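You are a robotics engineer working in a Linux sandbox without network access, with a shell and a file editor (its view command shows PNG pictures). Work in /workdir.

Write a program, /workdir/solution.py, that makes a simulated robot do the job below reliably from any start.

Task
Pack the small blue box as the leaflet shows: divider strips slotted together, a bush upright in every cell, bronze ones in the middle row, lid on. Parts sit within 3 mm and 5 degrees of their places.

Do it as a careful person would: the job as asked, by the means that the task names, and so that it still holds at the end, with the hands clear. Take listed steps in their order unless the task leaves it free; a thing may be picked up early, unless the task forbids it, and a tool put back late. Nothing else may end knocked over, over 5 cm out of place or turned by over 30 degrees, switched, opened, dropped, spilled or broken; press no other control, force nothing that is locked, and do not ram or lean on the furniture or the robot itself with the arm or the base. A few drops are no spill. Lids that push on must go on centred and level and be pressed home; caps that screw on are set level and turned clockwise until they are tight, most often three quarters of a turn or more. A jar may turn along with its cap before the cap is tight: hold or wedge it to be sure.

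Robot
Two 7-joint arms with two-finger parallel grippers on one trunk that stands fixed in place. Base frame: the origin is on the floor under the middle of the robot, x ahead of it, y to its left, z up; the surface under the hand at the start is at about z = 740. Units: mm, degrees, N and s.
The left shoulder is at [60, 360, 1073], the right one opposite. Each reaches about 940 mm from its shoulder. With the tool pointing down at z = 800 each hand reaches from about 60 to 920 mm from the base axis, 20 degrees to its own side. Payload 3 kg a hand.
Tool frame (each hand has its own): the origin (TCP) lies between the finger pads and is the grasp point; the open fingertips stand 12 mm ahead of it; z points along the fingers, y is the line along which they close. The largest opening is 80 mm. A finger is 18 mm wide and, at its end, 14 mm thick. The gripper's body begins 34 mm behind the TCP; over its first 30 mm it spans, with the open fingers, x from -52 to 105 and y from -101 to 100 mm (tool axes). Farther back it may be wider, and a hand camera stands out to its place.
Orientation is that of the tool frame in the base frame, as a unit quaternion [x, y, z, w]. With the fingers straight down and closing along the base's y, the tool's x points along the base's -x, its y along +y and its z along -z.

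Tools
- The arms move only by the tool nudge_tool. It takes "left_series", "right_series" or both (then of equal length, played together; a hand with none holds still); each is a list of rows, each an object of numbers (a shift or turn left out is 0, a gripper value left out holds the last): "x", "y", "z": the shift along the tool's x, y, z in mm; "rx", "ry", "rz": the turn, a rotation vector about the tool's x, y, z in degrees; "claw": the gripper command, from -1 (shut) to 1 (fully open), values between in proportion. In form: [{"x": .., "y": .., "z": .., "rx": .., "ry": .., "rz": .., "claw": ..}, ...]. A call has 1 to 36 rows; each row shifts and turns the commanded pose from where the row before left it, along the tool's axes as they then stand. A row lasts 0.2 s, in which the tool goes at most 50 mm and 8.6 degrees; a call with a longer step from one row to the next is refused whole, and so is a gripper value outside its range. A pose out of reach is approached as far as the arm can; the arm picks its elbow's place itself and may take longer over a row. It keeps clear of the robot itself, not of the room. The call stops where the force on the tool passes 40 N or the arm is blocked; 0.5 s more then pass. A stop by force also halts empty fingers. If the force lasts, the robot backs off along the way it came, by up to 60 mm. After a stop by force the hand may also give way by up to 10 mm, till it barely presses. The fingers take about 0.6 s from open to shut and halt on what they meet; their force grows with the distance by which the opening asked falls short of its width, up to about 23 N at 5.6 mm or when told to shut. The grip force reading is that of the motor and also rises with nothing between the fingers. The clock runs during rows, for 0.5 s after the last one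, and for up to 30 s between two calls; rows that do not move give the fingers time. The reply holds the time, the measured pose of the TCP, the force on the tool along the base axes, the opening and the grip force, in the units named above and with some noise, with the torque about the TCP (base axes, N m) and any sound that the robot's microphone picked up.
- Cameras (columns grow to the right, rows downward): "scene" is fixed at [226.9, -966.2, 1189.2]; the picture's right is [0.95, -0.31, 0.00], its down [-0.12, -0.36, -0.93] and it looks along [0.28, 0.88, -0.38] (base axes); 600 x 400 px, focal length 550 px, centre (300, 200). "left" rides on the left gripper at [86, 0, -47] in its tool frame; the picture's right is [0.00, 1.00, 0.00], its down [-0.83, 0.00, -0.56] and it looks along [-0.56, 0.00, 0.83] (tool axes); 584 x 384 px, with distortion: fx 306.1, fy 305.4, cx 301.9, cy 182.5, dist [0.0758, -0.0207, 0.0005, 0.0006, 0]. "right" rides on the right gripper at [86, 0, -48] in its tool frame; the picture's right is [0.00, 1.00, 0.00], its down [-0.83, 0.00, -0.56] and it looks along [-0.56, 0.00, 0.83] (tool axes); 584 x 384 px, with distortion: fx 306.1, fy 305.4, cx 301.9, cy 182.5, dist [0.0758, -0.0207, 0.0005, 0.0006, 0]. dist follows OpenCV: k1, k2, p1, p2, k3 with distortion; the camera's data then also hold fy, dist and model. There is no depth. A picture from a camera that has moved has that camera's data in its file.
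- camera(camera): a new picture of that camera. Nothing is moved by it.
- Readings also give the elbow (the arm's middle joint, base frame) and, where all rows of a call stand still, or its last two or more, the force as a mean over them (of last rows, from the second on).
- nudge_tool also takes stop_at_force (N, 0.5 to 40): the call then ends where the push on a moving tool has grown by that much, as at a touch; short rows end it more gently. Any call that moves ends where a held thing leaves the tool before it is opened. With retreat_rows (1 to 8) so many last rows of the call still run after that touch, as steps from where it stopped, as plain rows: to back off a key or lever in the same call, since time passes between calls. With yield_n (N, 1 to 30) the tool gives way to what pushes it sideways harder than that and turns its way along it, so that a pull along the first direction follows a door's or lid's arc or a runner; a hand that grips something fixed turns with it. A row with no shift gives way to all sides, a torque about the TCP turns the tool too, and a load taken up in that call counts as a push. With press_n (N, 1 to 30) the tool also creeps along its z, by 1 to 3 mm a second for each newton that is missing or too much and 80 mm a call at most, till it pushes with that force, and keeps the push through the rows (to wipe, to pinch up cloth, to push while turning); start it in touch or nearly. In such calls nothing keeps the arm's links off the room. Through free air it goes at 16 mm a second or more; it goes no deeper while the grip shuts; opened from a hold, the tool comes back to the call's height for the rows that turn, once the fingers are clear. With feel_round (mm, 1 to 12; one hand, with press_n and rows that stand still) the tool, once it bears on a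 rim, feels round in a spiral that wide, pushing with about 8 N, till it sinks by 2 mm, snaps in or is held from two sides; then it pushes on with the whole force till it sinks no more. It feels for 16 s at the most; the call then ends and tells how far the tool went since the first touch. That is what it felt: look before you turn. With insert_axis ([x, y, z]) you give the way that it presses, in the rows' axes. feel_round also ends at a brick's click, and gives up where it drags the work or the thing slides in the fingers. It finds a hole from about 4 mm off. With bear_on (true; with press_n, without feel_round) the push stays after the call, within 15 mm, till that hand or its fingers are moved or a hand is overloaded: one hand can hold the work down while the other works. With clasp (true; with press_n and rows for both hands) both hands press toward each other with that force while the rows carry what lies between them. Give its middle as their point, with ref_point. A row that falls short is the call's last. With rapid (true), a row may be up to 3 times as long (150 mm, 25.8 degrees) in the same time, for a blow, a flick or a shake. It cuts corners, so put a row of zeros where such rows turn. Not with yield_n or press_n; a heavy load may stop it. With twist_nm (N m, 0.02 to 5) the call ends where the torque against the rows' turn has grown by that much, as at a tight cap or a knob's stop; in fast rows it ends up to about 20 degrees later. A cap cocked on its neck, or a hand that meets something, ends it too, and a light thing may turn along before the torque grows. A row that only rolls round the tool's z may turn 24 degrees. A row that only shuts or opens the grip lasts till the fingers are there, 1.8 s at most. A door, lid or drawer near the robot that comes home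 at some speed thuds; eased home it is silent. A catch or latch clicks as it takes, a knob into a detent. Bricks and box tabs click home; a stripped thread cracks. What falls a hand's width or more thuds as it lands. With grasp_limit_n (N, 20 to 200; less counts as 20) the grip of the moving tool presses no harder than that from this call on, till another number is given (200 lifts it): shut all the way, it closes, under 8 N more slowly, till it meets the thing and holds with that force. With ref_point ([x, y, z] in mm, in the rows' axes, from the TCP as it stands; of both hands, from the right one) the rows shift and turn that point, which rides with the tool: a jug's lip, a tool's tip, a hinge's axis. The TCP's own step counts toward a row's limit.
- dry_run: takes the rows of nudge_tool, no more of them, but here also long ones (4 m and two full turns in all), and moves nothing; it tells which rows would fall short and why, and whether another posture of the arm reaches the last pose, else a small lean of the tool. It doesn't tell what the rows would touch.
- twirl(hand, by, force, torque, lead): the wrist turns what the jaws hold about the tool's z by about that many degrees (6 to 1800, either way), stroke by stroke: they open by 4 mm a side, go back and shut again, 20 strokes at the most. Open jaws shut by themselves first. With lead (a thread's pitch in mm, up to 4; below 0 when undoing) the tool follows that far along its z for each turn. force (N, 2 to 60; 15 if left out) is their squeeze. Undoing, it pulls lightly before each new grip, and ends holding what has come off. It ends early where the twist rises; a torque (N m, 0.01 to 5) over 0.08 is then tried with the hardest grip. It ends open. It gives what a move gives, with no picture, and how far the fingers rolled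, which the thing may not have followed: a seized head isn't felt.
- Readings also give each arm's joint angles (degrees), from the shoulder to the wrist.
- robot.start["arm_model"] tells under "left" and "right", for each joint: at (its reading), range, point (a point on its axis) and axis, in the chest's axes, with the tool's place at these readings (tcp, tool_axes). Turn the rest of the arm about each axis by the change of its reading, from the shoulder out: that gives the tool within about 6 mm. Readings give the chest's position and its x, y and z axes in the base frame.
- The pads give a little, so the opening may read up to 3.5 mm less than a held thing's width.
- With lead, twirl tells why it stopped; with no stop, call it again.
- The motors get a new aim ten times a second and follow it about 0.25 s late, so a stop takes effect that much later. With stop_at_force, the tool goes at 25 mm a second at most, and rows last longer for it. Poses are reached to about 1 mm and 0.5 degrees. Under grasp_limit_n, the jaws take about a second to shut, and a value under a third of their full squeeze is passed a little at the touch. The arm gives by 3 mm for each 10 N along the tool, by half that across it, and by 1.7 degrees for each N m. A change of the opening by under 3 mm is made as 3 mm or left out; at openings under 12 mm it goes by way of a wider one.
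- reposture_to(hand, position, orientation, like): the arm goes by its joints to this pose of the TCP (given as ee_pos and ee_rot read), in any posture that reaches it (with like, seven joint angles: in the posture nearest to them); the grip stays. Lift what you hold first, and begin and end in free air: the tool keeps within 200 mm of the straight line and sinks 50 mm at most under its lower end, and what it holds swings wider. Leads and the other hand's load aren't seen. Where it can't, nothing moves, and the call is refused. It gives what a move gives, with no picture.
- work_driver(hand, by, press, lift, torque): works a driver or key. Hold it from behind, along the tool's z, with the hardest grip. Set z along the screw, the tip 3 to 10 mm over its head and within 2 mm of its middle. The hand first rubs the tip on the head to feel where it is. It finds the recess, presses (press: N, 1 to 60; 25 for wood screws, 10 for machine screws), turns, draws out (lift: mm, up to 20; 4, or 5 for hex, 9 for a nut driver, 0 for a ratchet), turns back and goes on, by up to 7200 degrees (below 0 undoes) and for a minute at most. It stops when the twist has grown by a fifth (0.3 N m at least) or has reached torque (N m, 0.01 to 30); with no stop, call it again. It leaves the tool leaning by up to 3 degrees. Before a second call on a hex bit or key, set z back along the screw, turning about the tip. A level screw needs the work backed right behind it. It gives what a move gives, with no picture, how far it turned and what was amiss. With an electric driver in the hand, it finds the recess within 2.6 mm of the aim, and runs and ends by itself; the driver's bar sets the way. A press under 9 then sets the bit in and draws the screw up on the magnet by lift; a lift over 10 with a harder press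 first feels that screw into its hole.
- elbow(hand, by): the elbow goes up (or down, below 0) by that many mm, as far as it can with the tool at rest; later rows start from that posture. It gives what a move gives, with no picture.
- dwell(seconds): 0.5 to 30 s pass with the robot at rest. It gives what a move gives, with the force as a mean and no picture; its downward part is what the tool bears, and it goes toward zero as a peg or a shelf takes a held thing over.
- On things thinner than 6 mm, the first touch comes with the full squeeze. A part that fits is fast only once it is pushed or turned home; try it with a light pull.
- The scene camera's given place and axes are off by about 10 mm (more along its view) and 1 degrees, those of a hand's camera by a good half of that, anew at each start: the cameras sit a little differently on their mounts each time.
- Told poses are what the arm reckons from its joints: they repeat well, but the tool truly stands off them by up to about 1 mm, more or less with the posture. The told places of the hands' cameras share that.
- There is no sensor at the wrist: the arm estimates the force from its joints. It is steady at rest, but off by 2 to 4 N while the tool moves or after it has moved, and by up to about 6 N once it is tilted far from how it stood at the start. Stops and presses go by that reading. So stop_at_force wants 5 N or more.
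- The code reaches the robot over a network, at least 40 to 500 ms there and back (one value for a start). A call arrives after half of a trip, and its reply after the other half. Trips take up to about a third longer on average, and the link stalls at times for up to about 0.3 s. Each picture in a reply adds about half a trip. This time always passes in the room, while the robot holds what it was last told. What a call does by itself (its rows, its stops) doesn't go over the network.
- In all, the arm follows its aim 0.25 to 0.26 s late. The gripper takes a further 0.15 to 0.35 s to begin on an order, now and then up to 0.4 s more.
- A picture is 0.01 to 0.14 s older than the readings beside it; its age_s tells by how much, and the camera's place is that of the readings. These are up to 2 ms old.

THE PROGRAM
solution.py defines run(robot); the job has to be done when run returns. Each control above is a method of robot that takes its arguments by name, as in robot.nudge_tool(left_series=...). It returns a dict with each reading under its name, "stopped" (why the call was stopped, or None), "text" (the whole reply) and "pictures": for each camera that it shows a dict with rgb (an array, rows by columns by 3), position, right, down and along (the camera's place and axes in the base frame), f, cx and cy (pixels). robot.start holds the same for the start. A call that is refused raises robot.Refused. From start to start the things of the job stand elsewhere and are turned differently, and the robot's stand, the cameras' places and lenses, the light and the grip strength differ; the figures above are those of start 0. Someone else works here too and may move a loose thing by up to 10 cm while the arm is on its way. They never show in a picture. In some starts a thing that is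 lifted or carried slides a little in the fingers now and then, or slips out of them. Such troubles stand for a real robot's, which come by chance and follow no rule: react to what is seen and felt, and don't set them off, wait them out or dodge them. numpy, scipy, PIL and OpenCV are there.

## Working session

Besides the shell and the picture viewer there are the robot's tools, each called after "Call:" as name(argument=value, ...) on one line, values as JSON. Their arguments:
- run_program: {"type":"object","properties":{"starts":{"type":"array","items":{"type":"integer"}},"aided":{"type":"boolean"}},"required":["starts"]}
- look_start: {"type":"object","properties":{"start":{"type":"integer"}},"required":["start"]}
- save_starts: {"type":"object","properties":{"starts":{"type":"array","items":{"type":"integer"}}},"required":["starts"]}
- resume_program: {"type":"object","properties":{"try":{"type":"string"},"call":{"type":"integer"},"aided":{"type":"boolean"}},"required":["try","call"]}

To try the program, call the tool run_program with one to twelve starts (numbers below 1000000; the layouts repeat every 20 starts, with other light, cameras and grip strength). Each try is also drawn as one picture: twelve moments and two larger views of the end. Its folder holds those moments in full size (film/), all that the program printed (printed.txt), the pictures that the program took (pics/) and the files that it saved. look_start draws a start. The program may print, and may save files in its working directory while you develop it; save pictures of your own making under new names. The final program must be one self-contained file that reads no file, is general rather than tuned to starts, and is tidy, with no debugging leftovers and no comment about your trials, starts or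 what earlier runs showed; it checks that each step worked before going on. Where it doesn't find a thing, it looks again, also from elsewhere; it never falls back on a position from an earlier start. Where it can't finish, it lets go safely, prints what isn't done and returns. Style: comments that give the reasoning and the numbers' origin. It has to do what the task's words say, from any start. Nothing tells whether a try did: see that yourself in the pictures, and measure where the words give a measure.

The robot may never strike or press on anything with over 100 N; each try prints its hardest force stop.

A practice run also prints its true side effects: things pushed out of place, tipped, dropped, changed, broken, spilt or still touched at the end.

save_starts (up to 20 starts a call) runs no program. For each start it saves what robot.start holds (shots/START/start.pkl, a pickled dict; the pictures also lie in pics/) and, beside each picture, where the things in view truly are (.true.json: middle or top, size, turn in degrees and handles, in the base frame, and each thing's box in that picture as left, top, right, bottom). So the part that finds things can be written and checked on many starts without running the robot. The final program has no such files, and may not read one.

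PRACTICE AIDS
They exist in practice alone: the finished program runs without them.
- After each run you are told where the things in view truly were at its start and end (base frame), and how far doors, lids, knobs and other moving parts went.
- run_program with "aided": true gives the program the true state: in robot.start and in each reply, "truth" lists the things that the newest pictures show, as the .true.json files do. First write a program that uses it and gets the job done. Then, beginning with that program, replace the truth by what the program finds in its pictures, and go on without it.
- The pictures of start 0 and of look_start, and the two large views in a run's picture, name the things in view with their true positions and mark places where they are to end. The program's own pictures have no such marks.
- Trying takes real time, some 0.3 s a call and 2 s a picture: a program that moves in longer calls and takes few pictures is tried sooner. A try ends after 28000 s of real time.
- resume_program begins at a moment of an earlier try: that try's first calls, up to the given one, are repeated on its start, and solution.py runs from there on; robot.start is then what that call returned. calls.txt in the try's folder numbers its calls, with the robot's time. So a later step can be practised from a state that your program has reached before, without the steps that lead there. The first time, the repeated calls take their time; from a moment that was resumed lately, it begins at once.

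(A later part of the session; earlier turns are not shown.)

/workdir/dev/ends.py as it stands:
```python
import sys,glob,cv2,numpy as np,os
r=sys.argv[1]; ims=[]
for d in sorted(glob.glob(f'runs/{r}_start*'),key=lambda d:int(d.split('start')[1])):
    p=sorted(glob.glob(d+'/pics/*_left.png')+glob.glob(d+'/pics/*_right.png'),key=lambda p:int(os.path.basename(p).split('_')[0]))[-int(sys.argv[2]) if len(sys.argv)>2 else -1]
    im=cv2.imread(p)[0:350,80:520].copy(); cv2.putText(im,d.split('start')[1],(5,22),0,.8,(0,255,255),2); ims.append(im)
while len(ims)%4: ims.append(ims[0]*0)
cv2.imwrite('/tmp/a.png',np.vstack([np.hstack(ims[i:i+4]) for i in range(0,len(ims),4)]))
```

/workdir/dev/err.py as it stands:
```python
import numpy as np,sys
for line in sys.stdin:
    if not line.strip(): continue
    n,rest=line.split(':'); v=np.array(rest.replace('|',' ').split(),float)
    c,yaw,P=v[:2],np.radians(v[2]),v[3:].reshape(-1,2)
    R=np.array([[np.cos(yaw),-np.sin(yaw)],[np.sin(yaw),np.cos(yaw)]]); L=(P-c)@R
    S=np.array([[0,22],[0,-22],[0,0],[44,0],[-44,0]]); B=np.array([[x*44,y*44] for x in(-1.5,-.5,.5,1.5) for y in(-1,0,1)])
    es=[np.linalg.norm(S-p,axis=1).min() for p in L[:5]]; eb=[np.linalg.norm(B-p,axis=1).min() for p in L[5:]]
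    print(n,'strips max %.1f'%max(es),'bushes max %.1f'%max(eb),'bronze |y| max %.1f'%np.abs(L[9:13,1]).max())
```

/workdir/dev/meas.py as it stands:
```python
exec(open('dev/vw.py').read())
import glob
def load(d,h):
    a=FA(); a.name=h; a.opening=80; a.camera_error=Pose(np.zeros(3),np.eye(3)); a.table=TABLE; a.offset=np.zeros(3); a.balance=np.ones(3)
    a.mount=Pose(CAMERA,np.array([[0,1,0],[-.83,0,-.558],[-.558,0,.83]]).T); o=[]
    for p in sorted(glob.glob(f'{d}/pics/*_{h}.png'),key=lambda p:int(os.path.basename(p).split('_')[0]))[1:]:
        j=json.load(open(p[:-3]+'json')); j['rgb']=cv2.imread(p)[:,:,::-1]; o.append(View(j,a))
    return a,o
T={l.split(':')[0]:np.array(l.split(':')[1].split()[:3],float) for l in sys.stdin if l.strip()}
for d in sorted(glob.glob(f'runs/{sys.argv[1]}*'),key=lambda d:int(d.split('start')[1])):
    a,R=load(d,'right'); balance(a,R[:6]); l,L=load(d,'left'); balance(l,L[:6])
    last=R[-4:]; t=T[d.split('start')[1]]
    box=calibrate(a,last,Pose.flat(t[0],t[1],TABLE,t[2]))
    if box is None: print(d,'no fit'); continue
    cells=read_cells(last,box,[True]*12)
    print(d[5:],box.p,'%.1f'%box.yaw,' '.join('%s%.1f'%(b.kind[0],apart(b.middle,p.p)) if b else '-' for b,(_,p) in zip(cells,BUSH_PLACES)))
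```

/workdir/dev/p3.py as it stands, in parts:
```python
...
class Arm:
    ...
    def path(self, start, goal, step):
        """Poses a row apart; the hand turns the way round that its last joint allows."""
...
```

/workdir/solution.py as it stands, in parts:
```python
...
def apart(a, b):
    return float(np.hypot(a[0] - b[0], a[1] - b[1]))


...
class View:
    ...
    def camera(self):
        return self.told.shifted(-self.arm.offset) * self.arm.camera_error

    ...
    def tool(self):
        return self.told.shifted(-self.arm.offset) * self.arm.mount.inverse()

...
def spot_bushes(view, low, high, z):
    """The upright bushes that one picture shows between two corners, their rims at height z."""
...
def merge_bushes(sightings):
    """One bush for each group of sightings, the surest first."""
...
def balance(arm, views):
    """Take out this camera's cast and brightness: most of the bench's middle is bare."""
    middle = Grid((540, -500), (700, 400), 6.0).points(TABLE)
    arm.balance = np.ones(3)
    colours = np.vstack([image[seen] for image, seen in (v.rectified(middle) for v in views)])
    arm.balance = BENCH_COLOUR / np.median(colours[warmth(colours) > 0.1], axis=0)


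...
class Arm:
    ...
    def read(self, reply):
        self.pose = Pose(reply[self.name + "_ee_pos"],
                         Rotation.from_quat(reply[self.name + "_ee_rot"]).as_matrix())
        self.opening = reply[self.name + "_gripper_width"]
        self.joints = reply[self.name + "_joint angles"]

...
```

```bash
cd /workdir; cat > /tmp/t25.txt <<'E'
97: 631 49 49 | 647 35 614 64 630 49 602 16 659 82 | 678 37 612 94 706 69 649 3 674 100 587 0 645 66 616 34 640 128 583 62
98: 700 -1 -57 | 718 11 682 -13 700 -1 724 -38 677 36 | 675 -43 724 41 773 -32 628 30 712 -19 737 -57 664 56 688 18 702 79 750 4
99: 620 81 76 | 642 76 599 87 620 82 610 38 631 124 | 678 134 572 70 583 113 658 49 603 18 625 103 615 60 635 146 648 7 561 28
100: 542 16 -89 | 564 16 520 16 542 16 543 -28 541 60 | 587 -5 497 36 499 -51 498 -7 541 83 541 39 543 -6 544 -51 496 81 585 38
101: 509 -64 24 | 518 -84 500 -44 509 -64 469 -83 549 -46 | 472 -33 588 -77 431 -53 548 -95 529 -55 489 -74 449 -91 569 -37 511 -15 551 2
102: 667 -37 -94 | 688 -38 645 -35 667 -37 663 -81 670 7 | 712 -18 709 -63 622 -56 618 -100 668 -14 666 -59 670 29 662 -103 706 -105 628 32
103: 688 -43 -86 | 710 -42 666 -45 688 -44 691 -87 685 0 | 733 -62 643 -24 737 -106 639 19 683 23 687 -22 690 -65 693 -109 729 -17 646 -69
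104: 693 -46 -83 | 716 -43 672 -49 694 -47 699 -90 688 -3 | 746 -106 740 -61 734 -20 659 -116 686 19 696 -68 691 -24 702 -111 642 13 652 -74
106: 695 -9 93 | 717 -7 674 -10 696 -8 697 -52 693 35 | 741 -28 739 15 650 10 647 55 697 -74 698 -31 692 57 695 13 651 -33 656 -76
109: 684 -54 17 | 690 -75 677 -33 684 -54 642 -67 726 -41 | 675 -102 692 -5 760 -77 717 -91 704 -47 747 -34 662 -61 620 -73 650 -18 634 -115
111: 638 -79 29 | 649 -97 627 -59 638 -79 600 -100 676 -57 | 678 -107 675 -9 642 -128 601 -149 619 -89 581 -110 696 -46 657 -67 559 -74 597 -51
115: 690 -18 45 | 707 -33 675 -2 691 -18 660 -49 721 14 | 706 60 738 -33 768 -1 675 -96 737 29 676 -34 708 -3 645 -65 645 -3 674 28
E
python dev/err.py < /tmp/t25.txt; python dev/meas.py 025_ < /tmp/t25.txt; python dev/ends.py 025 2
```

```text
97 strips max 1.0 bushes max 1.8 bronze |y| max 1.5
98 strips max 1.0 bushes max 1.6 bronze |y| max 0.9
99 strips max 1.0 bushes max 1.5 bronze |y| max 1.3
100 strips max 0.4 bushes max 1.4 bronze |y| max 0.8
101 strips max 1.1 bushes max 2.4 bronze |y| max 1.0
102 strips max 1.1 bushes max 1.6 bronze |y| max 1.6
103 strips max 1.0 bushes max 1.7 bronze |y| max 0.5
104 strips max 1.4 bushes max 1.8 bronze |y| max 1.0
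106 strips max 1.4 bushes max 1.9 bronze |y| max 1.8
109 strips max 0.6 bushes max 1.6 bronze |y| max 0.8
111 strips max 1.3 bushes max 1.9 bronze |y| max 1.3
115 strips max 1.5 bushes max 2.5 bronze |y| max 2.1
025_start97 [630.    48.23 740.37] 48.3 b0.4 b0.8 b0.8 b0.3 s0.4 s1.4 s0.4 s0.3 s0.6 s0.5 s0.5 s0.5
025_start98 [701.77  -1.9  740.27] -57.8 b1.1 b0.9 b0.4 b0.5 s1.7 s0.4 s0.7 s0.8 s0.7 s0.5 s0.9 s1.0
025_start99 [619.89  81.85 740.16] 76.0 b1.2 b0.2 b0.4 b0.3 s1.4 s0.8 s0.4 s0.8 s0.3 s0.5 s1.0 s0.7
025_start100 [541.84  16.66 739.79] -88.9 b0.8 b0.8 b0.7 b0.6 s0.5 s0.6 s1.2 s0.1 s0.1 s0.5 s1.0 s0.7
025_start101 [508.84 -64.16 740.26] 25.2 b0.6 b0.3 b0.4 b0.6 s0.9 s0.9 s1.3 s0.7 s1.6 s1.0 s1.0 s0.4
025_start102 [666.71 -36.07 740.22] -94.3 b1.3 b0.2 b0.7 b1.1 s0.6 s0.1 s0.9 s0.9 s0.4 s1.2 s0.2 s0.6
025_start103 [688.95 -44.3  740.13] -86.0 b0.6 b0.2 b0.8 b0.7 s0.5 s0.8 s0.7 s0.6 s1.2 s0.2 s1.4 s0.5
025_start104 [693.15 -45.89 740.01] -82.5 b1.9 b1.1 b0.6 b0.7 s1.1 s1.6 s0.5 s0.1 s0.5 s1.1 s0.8 s1.8
025_start106 [695.54  -8.23 740.28] 92.6 b1.0 b0.9 b1.5 b0.9 s0.5 s0.3 s1.0 s1.5 s1.7 s0.9 s1.6 s0.6
025_start109 [682.55 -52.77 740.4 ] 16.7 b0.6 b0.4 b0.3 b0.3 s0.8 s0.5 s0.3 s1.1 s1.1 s0.3 s0.3 s0.7
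025_start111 [637.69 -79.23 740.23] 28.9 b0.7 b0.8 b0.8 b0.8 s0.4 s0.5 s1.8 s1.0 s1.6 s0.6 s0.2 s0.4
025_start115 [690.61 -17.49 740.29] 45.1 b1.3 b0.3 b1.2 b2.1 s0.4 s0.5 s0.7 s0.4 s1.0 s0.7 s1.0 s0.6
```

View /tmp/a.png

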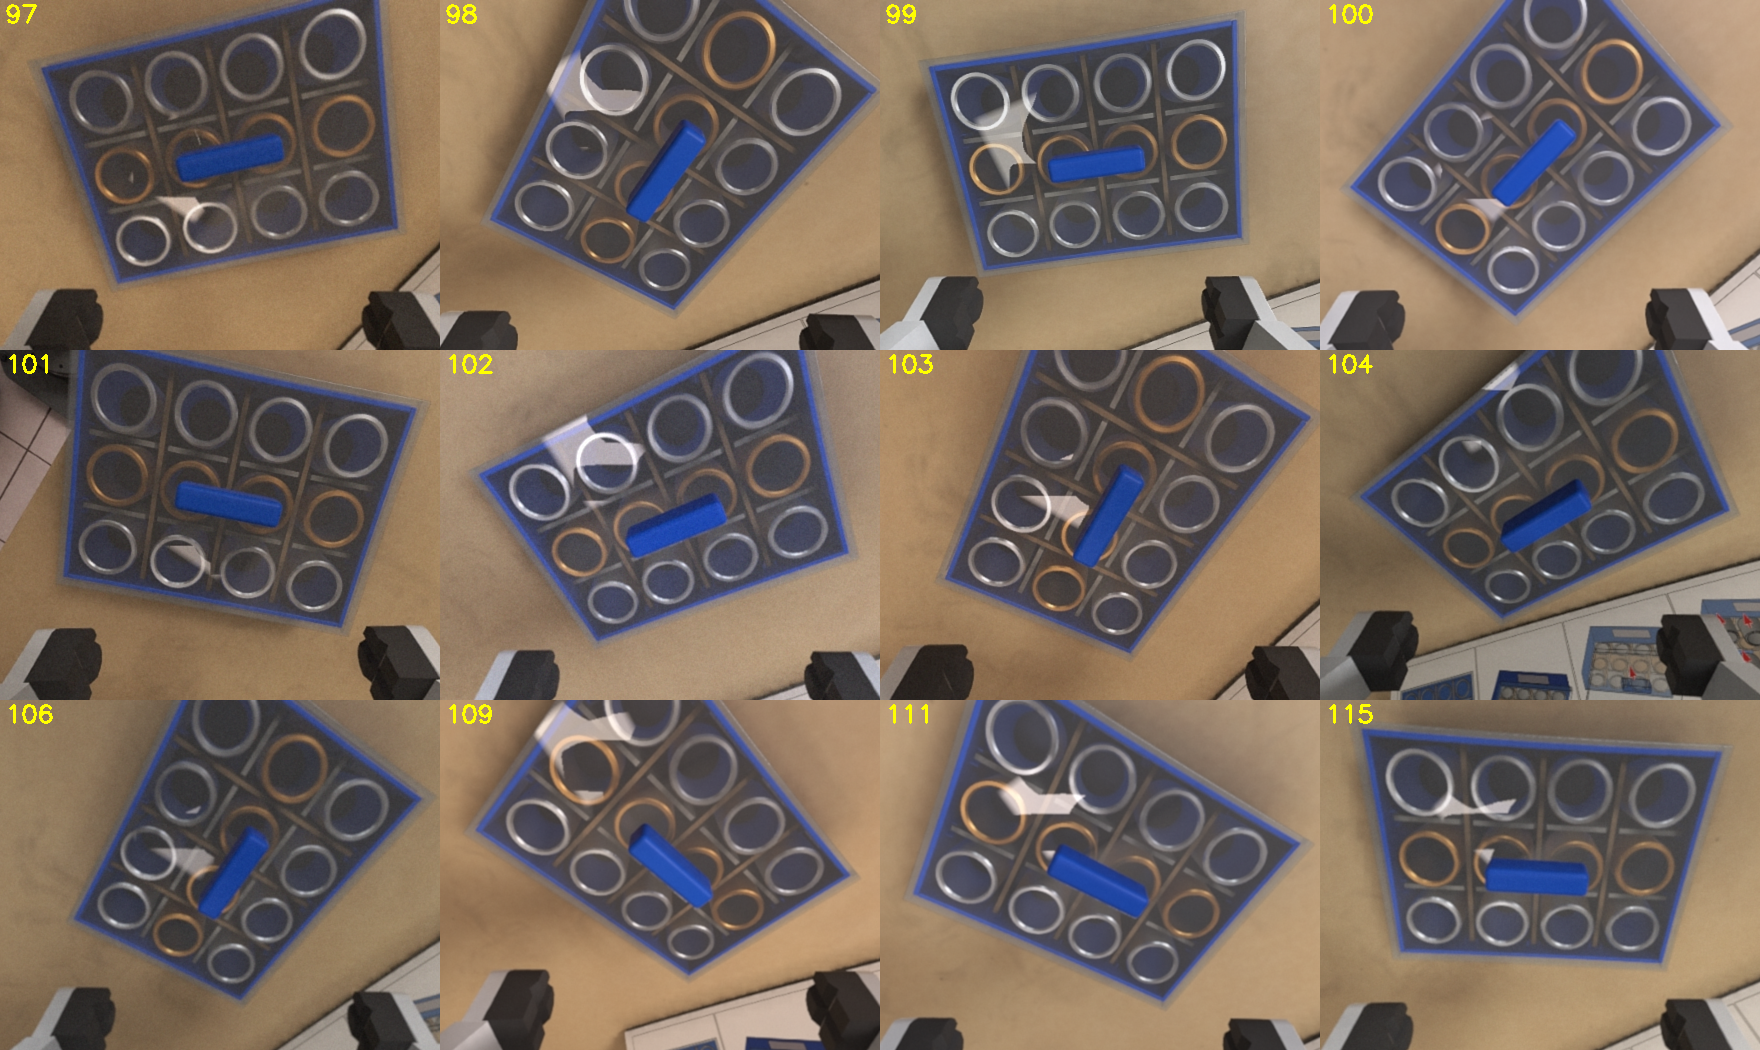

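```bash
cd /workdir; awk '{print $4}' runs/025_start99/calls.txt | sort | uniq -c; grep -v "nudge_tool$\|camera$" runs/025_start99/calls.txt | head -30; python - <<'E'
import json,glob,os,numpy as np
d='runs/025_start99'
T={int(l.split()[0]):l.split()[1] for l in open(d+'/calls.txt')}
for p in sorted(glob.glob(d+'/pics/*.json'),key=lambda p:int(os.path.basename(p).split('_')[0]))[3:]:
    j=json.load(open(p)); print(os.path.basename(p)[:-5],np.round(j['position']).astype(int).tolist(),end='; ')
E
```

```text
    164 camera
    342 nudge_tool
      1 reposture_to
327 615.0 s reposture_to
002_left [372, 90, 1109]; 004_left [512, 90, 1109]; 007_left [628, 90, 1098]; 009_left [629, 330, 1098]; 011_left [511, 330, 1109]; 014_left [372, 329, 1108]; 017_right [372, -130, 1109]; 020_right [513, -131, 1109]; 022_right [629, -130, 1099]; 024_right [630, -400, 1098]; 027_right [512, -400, 1109]; 029_right [372, -400, 1110]; 032_right [564, 145, 946]; 034_right [563, 4, 922]; 037_right [665, 74, 968]; 039_right [745, 122, 945]; 044_left [742, 99, 946]; 046_left [677, 224, 922]; 049_left [620, 114, 967]; 051_left [573, 35, 945]; 054_left [607, 219, 925]; 064_left [374, 65, 1110]; 067_left [514, 66, 1109]; 069_left [630, 66, 1098]; 072_left [631, 305, 1098]; 074_left [513, 304, 1109]; 076_left [373, 304, 1108]; 080_right [375, -155, 1109]; 082_right [515, -155, 1109]; 085_right [632, -155, 1098]; 087_right [632, -425, 1098]; 089_right [514, -425, 1109]; 092_right [374, -425, 1109]; 094_right [527, 100, 946]; 097_right [564, -36, 921]; 099_right [644, 59, 967]; 102_right [706, 126, 946]; 106_left [475, 352, 937]; 113_left [664, 175, 900]; 115_left [664, 175, 865]; 121_left [664, 175, 903]; 123_left [504, 354, 936]; 130_left [621, 186, 899]; 132_left [621, 186, 864]; 138_left [621, 185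, 905]; 140_left [385, 347, 937]; 147_left [536, 103, 900]; 149_left [535, 103, 865]; 155_left [535, 103, 903]; 157_left [415, 348, 937]; 164_left [524, 59, 900]; 166_left [525, 60, 865]; 172_left [525, 60, 904]; 174_left [445, 350, 936]; 181_left [546, 144, 900]; 183_left [546, 145, 864]; 189_left [546, 145, 904]; 192_right [526, 101, 947]; 194_right [562, -34, 922]; 197_right [640, 60, 968]; 199_right [704, 127, 946]; 201_right [679, -246, 900]; 208_right [523, -14, 894]; 213_right [524, -14, 907]; 215_right [653, -290, 901]; 222_right [668, 65, 893]; 227_right [668, 65, 907]; 230_right [403, -347, 900]; 237_right [671, -6, 894]; 243_right [672, -6, 907]; 245_right [616, -492, 900]; 251_right [682, 37, 893]; 257_right [682, 37, 907]; 259_right [548, -102, 900]; 266_right [567, -24, 894]; 271_right [566, -25, 907]; 273_right [599, -113, 900]; 280_right [622, 201, 894]; 285_right [621, 201, 907]; 287_right [501, -65, 901]; 299_left [388, 109, 1108]; 301_left [527, 109, 1108]; 303_left [644, 109, 1098]; 305_left [645, 349, 1098]; 307_left [527, 349, 1109]; 309_left [387, 349, 1109]; 313_right [388, -111, 1110]; 315_right [529, -110, 1110]; 317_right [646, -110, 1098]; 319_right [645, -380, 1098]; 321_right [528, -380, 1109]; 323_right [388, -381, 1110]; 325_right [554, 148, 946]; 327_right [517, 13, 922]; 329_right [633, 55, 968]; 332_right [722, 81, 946]; 334_right [559, 20, 905]; 337_right [511, -89, 886]; 339_right [614, -68, 924]; 341_right [692, -57, 906]; 352_left [348, 85, 1109]; 354_left [488, 86, 1108]; 356_left [605, 87, 1097]; 358_left [604, 327, 1098]; 360_left [487, 326, 1109]; 362_left [348, 326, 1109]; 366_right [348, -135, 1109]; 368_right [487, -133, 1109]; 372_right [605, -132, 1097]; 375_right [605, -403, 1097]; 377_right [488, -403, 1109]; 379_right [347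, -404, 1109]; 381_right [535, 126, 946]; 383_right [534, -14, 922]; 385_right [636, 56, 968]; 387_right [715, 105, 945]; 390_right [542, 0, 908]; 392_right [522, -118, 887]; 394_right [616, -70, 926]; 396_right [689, -39, 906]; 411_left [392, 74, 1109]; 413_left [532, 75, 1109]; 415_left [649, 75, 1099]; 417_left [649, 315, 1098]; 419_left [532, 314, 1109]; 421_left [392, 315, 1108]; 424_right [393, -144, 1109]; 426_right [533, -144, 1109]; 428_right [649, -144, 1098]; 431_right [650, -414, 1098]; 433_right [533, -414, 1109]; 435_right [394, -414, 1109]; 437_right [529, 101, 945]; 439_right [564, -36, 922]; 441_right [643, 59, 968]; 443_right [707, 126, 946]; 445_right [643, -108, 901]; 452_right [723, 107, 893]; 457_right [723, 106, 907]; 459_right [790, -150, 901]; 465_right [700, 12, 894]; 470_right [700, 12, 907]; 472_right [482, -162, 900]; 479_right [618, -38, 894]; 484_right [618, -38, 905]; 486_right [690, -356, 901]; 492_right [527, 100, 893]; 498_right [527, 100, 906]; 501_right [386, -283, 900]; 507_right [506, 14, 894]; 512_right [506, 13, 906]; 515_right [456, -402, 901]; 521_right [517, 57, 894]; 527_right [517, 57, 906]; 529_right [527, 101, 946]; 531_right [562, -35, 922]; 533_right [641, 60, 967]; 535_right [705, 128, 946]; 538_left [745, 277, 875]; 544_left [639, 164, 913]; 552_left [712, 104, 945]; 554_left [622, 211, 921]; 556_left [590, 92, 968]; 558_left [563, 4, 946]; 
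```

View /workdir/runs/025_start99/film.png

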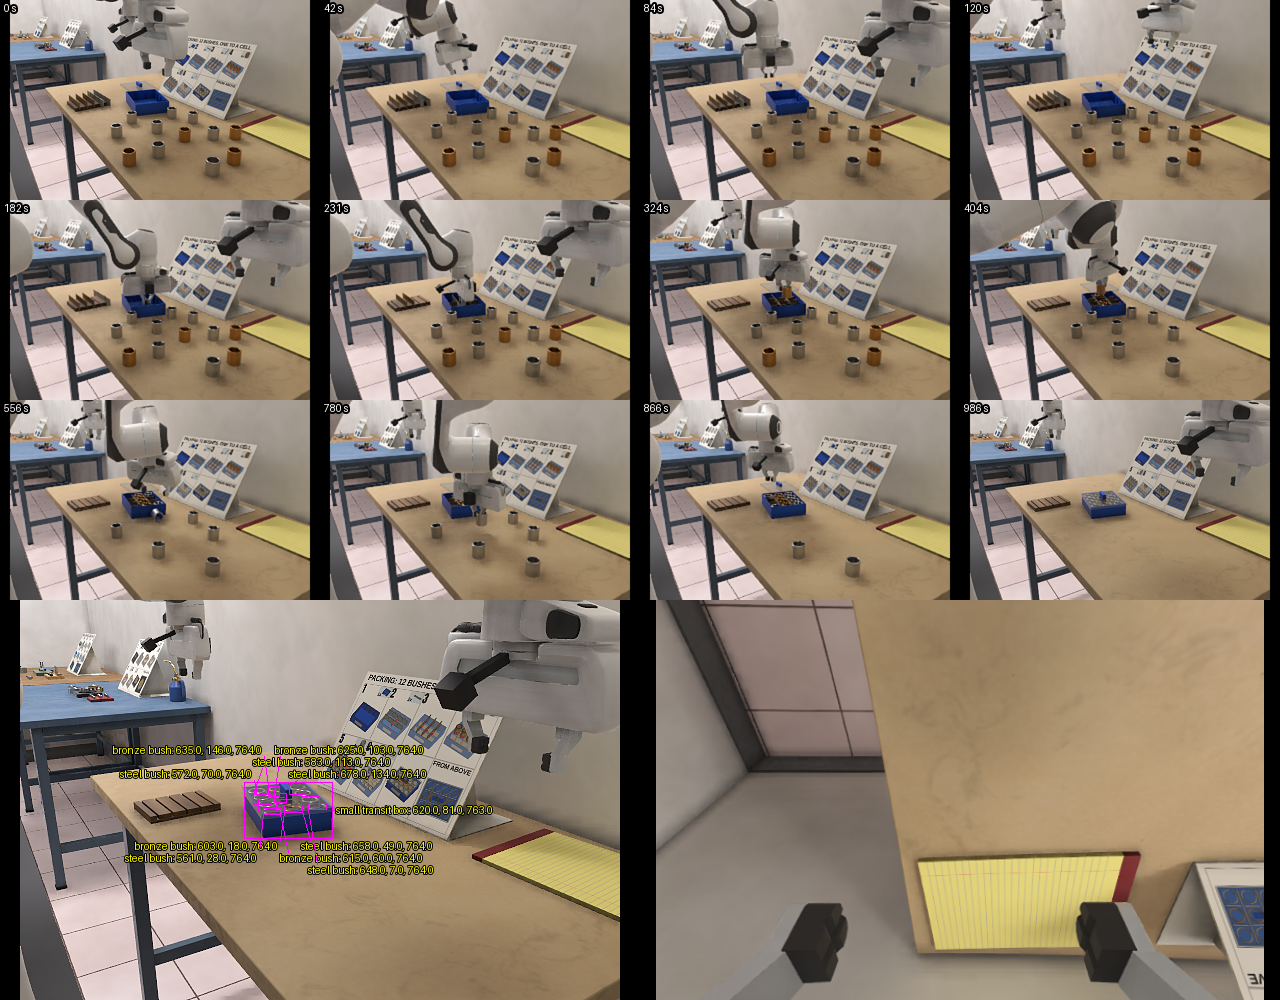

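```bash
cd /workdir; cat > dev/t41.py <<'E'
src=open('dev/meas.py').read(); exec(src[:src.index('T={')])
ims=[]
for r in ('024_start87','024_start96','025_start102','025_start111','024_start105'):
    d='runs/'+r; a,R=load(d,'right'); balance(a,R[:6])
    for i in range(10,len(R)-6):
        if R[i].camera.p[2]<915 and R[i+1].camera.p[2]>1050:
            v=R[i]; t=v.tool.p
            before=merge_bushes(spot_bushes(v,t[:2]-130,t[:2]+130,780))
            after=merge_bushes([b for w in R[i+1:i+7] for b in spot_bushes(w,t[:2]-130,t[:2]+130,780)])
            n=lambda B:[(b.kind[0],*np.round(b.middle).astype(int).tolist()) for b in sorted(B,key=lambda b:apart(b.middle,t))]
            print(r,i,'tool',t[:2].round(),'\n   before',n(before),'\n   after ',n(after))
E
python dev/t41.py; cmp solution.py runs/025_start97/solution.py && echo same; tail -25 solution.py; grep -n "open(\|print(\|truth\|pickle" solution.py
```

```text
024_start87 41 tool [ 641. -352.] 
   before [('s', 642, -370)] 
   after  [('s', 571, -385)]
024_start96 20 tool [ 616. -281.] 
   before [('b', 606, -288), ('s', 669, -313)] 
   after  [('b', 667, -252), ('s', 670, -311), ('b', 500, -282), ('s', 612, -405)]
025_start102 35 tool [ 606. -338.] 
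   before [('s', 599, -327), ('s', 641, -394)] 
   after  [('s', 640, -395), ('s', 552, -296)]
025_start111 14 tool [ 634. -258.] 
   before [('b', 632, -243), ('s', 648, -316), ('b', 700, -236), ('b', 547, -363)] 
   after  [('b', 599, -279), ('s', 666, -320), ('b', 717, -232), ('s', 540, -263), ('b', 559, -369)]
024_start105 23 tool [ 709. -409.] 
   before [('b', 695, -410), ('s', 766, -436)] 
   after  [('s', 771, -437), ('b', 752, -333)]
024_start105 43 tool [ 555. -281.] 
   before [('s', 549, -267), ('s', 572, -347)] 
   after  [('s', 553, -273), ('s', 572, -350)]
same

    def report(self):
        if self.closed:
            return "The box is packed."
        placed = sum(bush is not None for bush in self.cells) - len(self.misplaced())
        return (f"Not finished: {self.divided.count(False)} strips and {len(self.cells) - placed} "
                "bushes aren't in their places, and the lid isn't on.")


def run(robot):
    job, shaken = Job(robot), False
    # The job has some 25 steps; the rest is for putting things right, the last few for leaving.
    for steps_left in range(120, 0, -1):
        try:
            if shaken:
                job.recover()
                shaken = False
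            if job.closed or job.futile > PATIENCE or steps_left < 5:
                job.active.park()
                break
            job.advance()
        except Exception as setback:      # also a refused call, or pictures that make no sense
            print("Setback:", setback)
            shaken = True
    print(job.report())
1613:    def in_open(self, point):
1622:        return [bush for bush in found if self.in_open(bush.middle)]
1655:        beside = [p for p in places if self.in_open(p)
1667:            p for p in cells if self.bench.margin(p) > 5 and self.in_open(p)])
2226:        elif self.strays and not (ready and self.in_open(self.strays[0].centre)):
2271:            print("Setback:", setback)
2273:    print(job.report())
```

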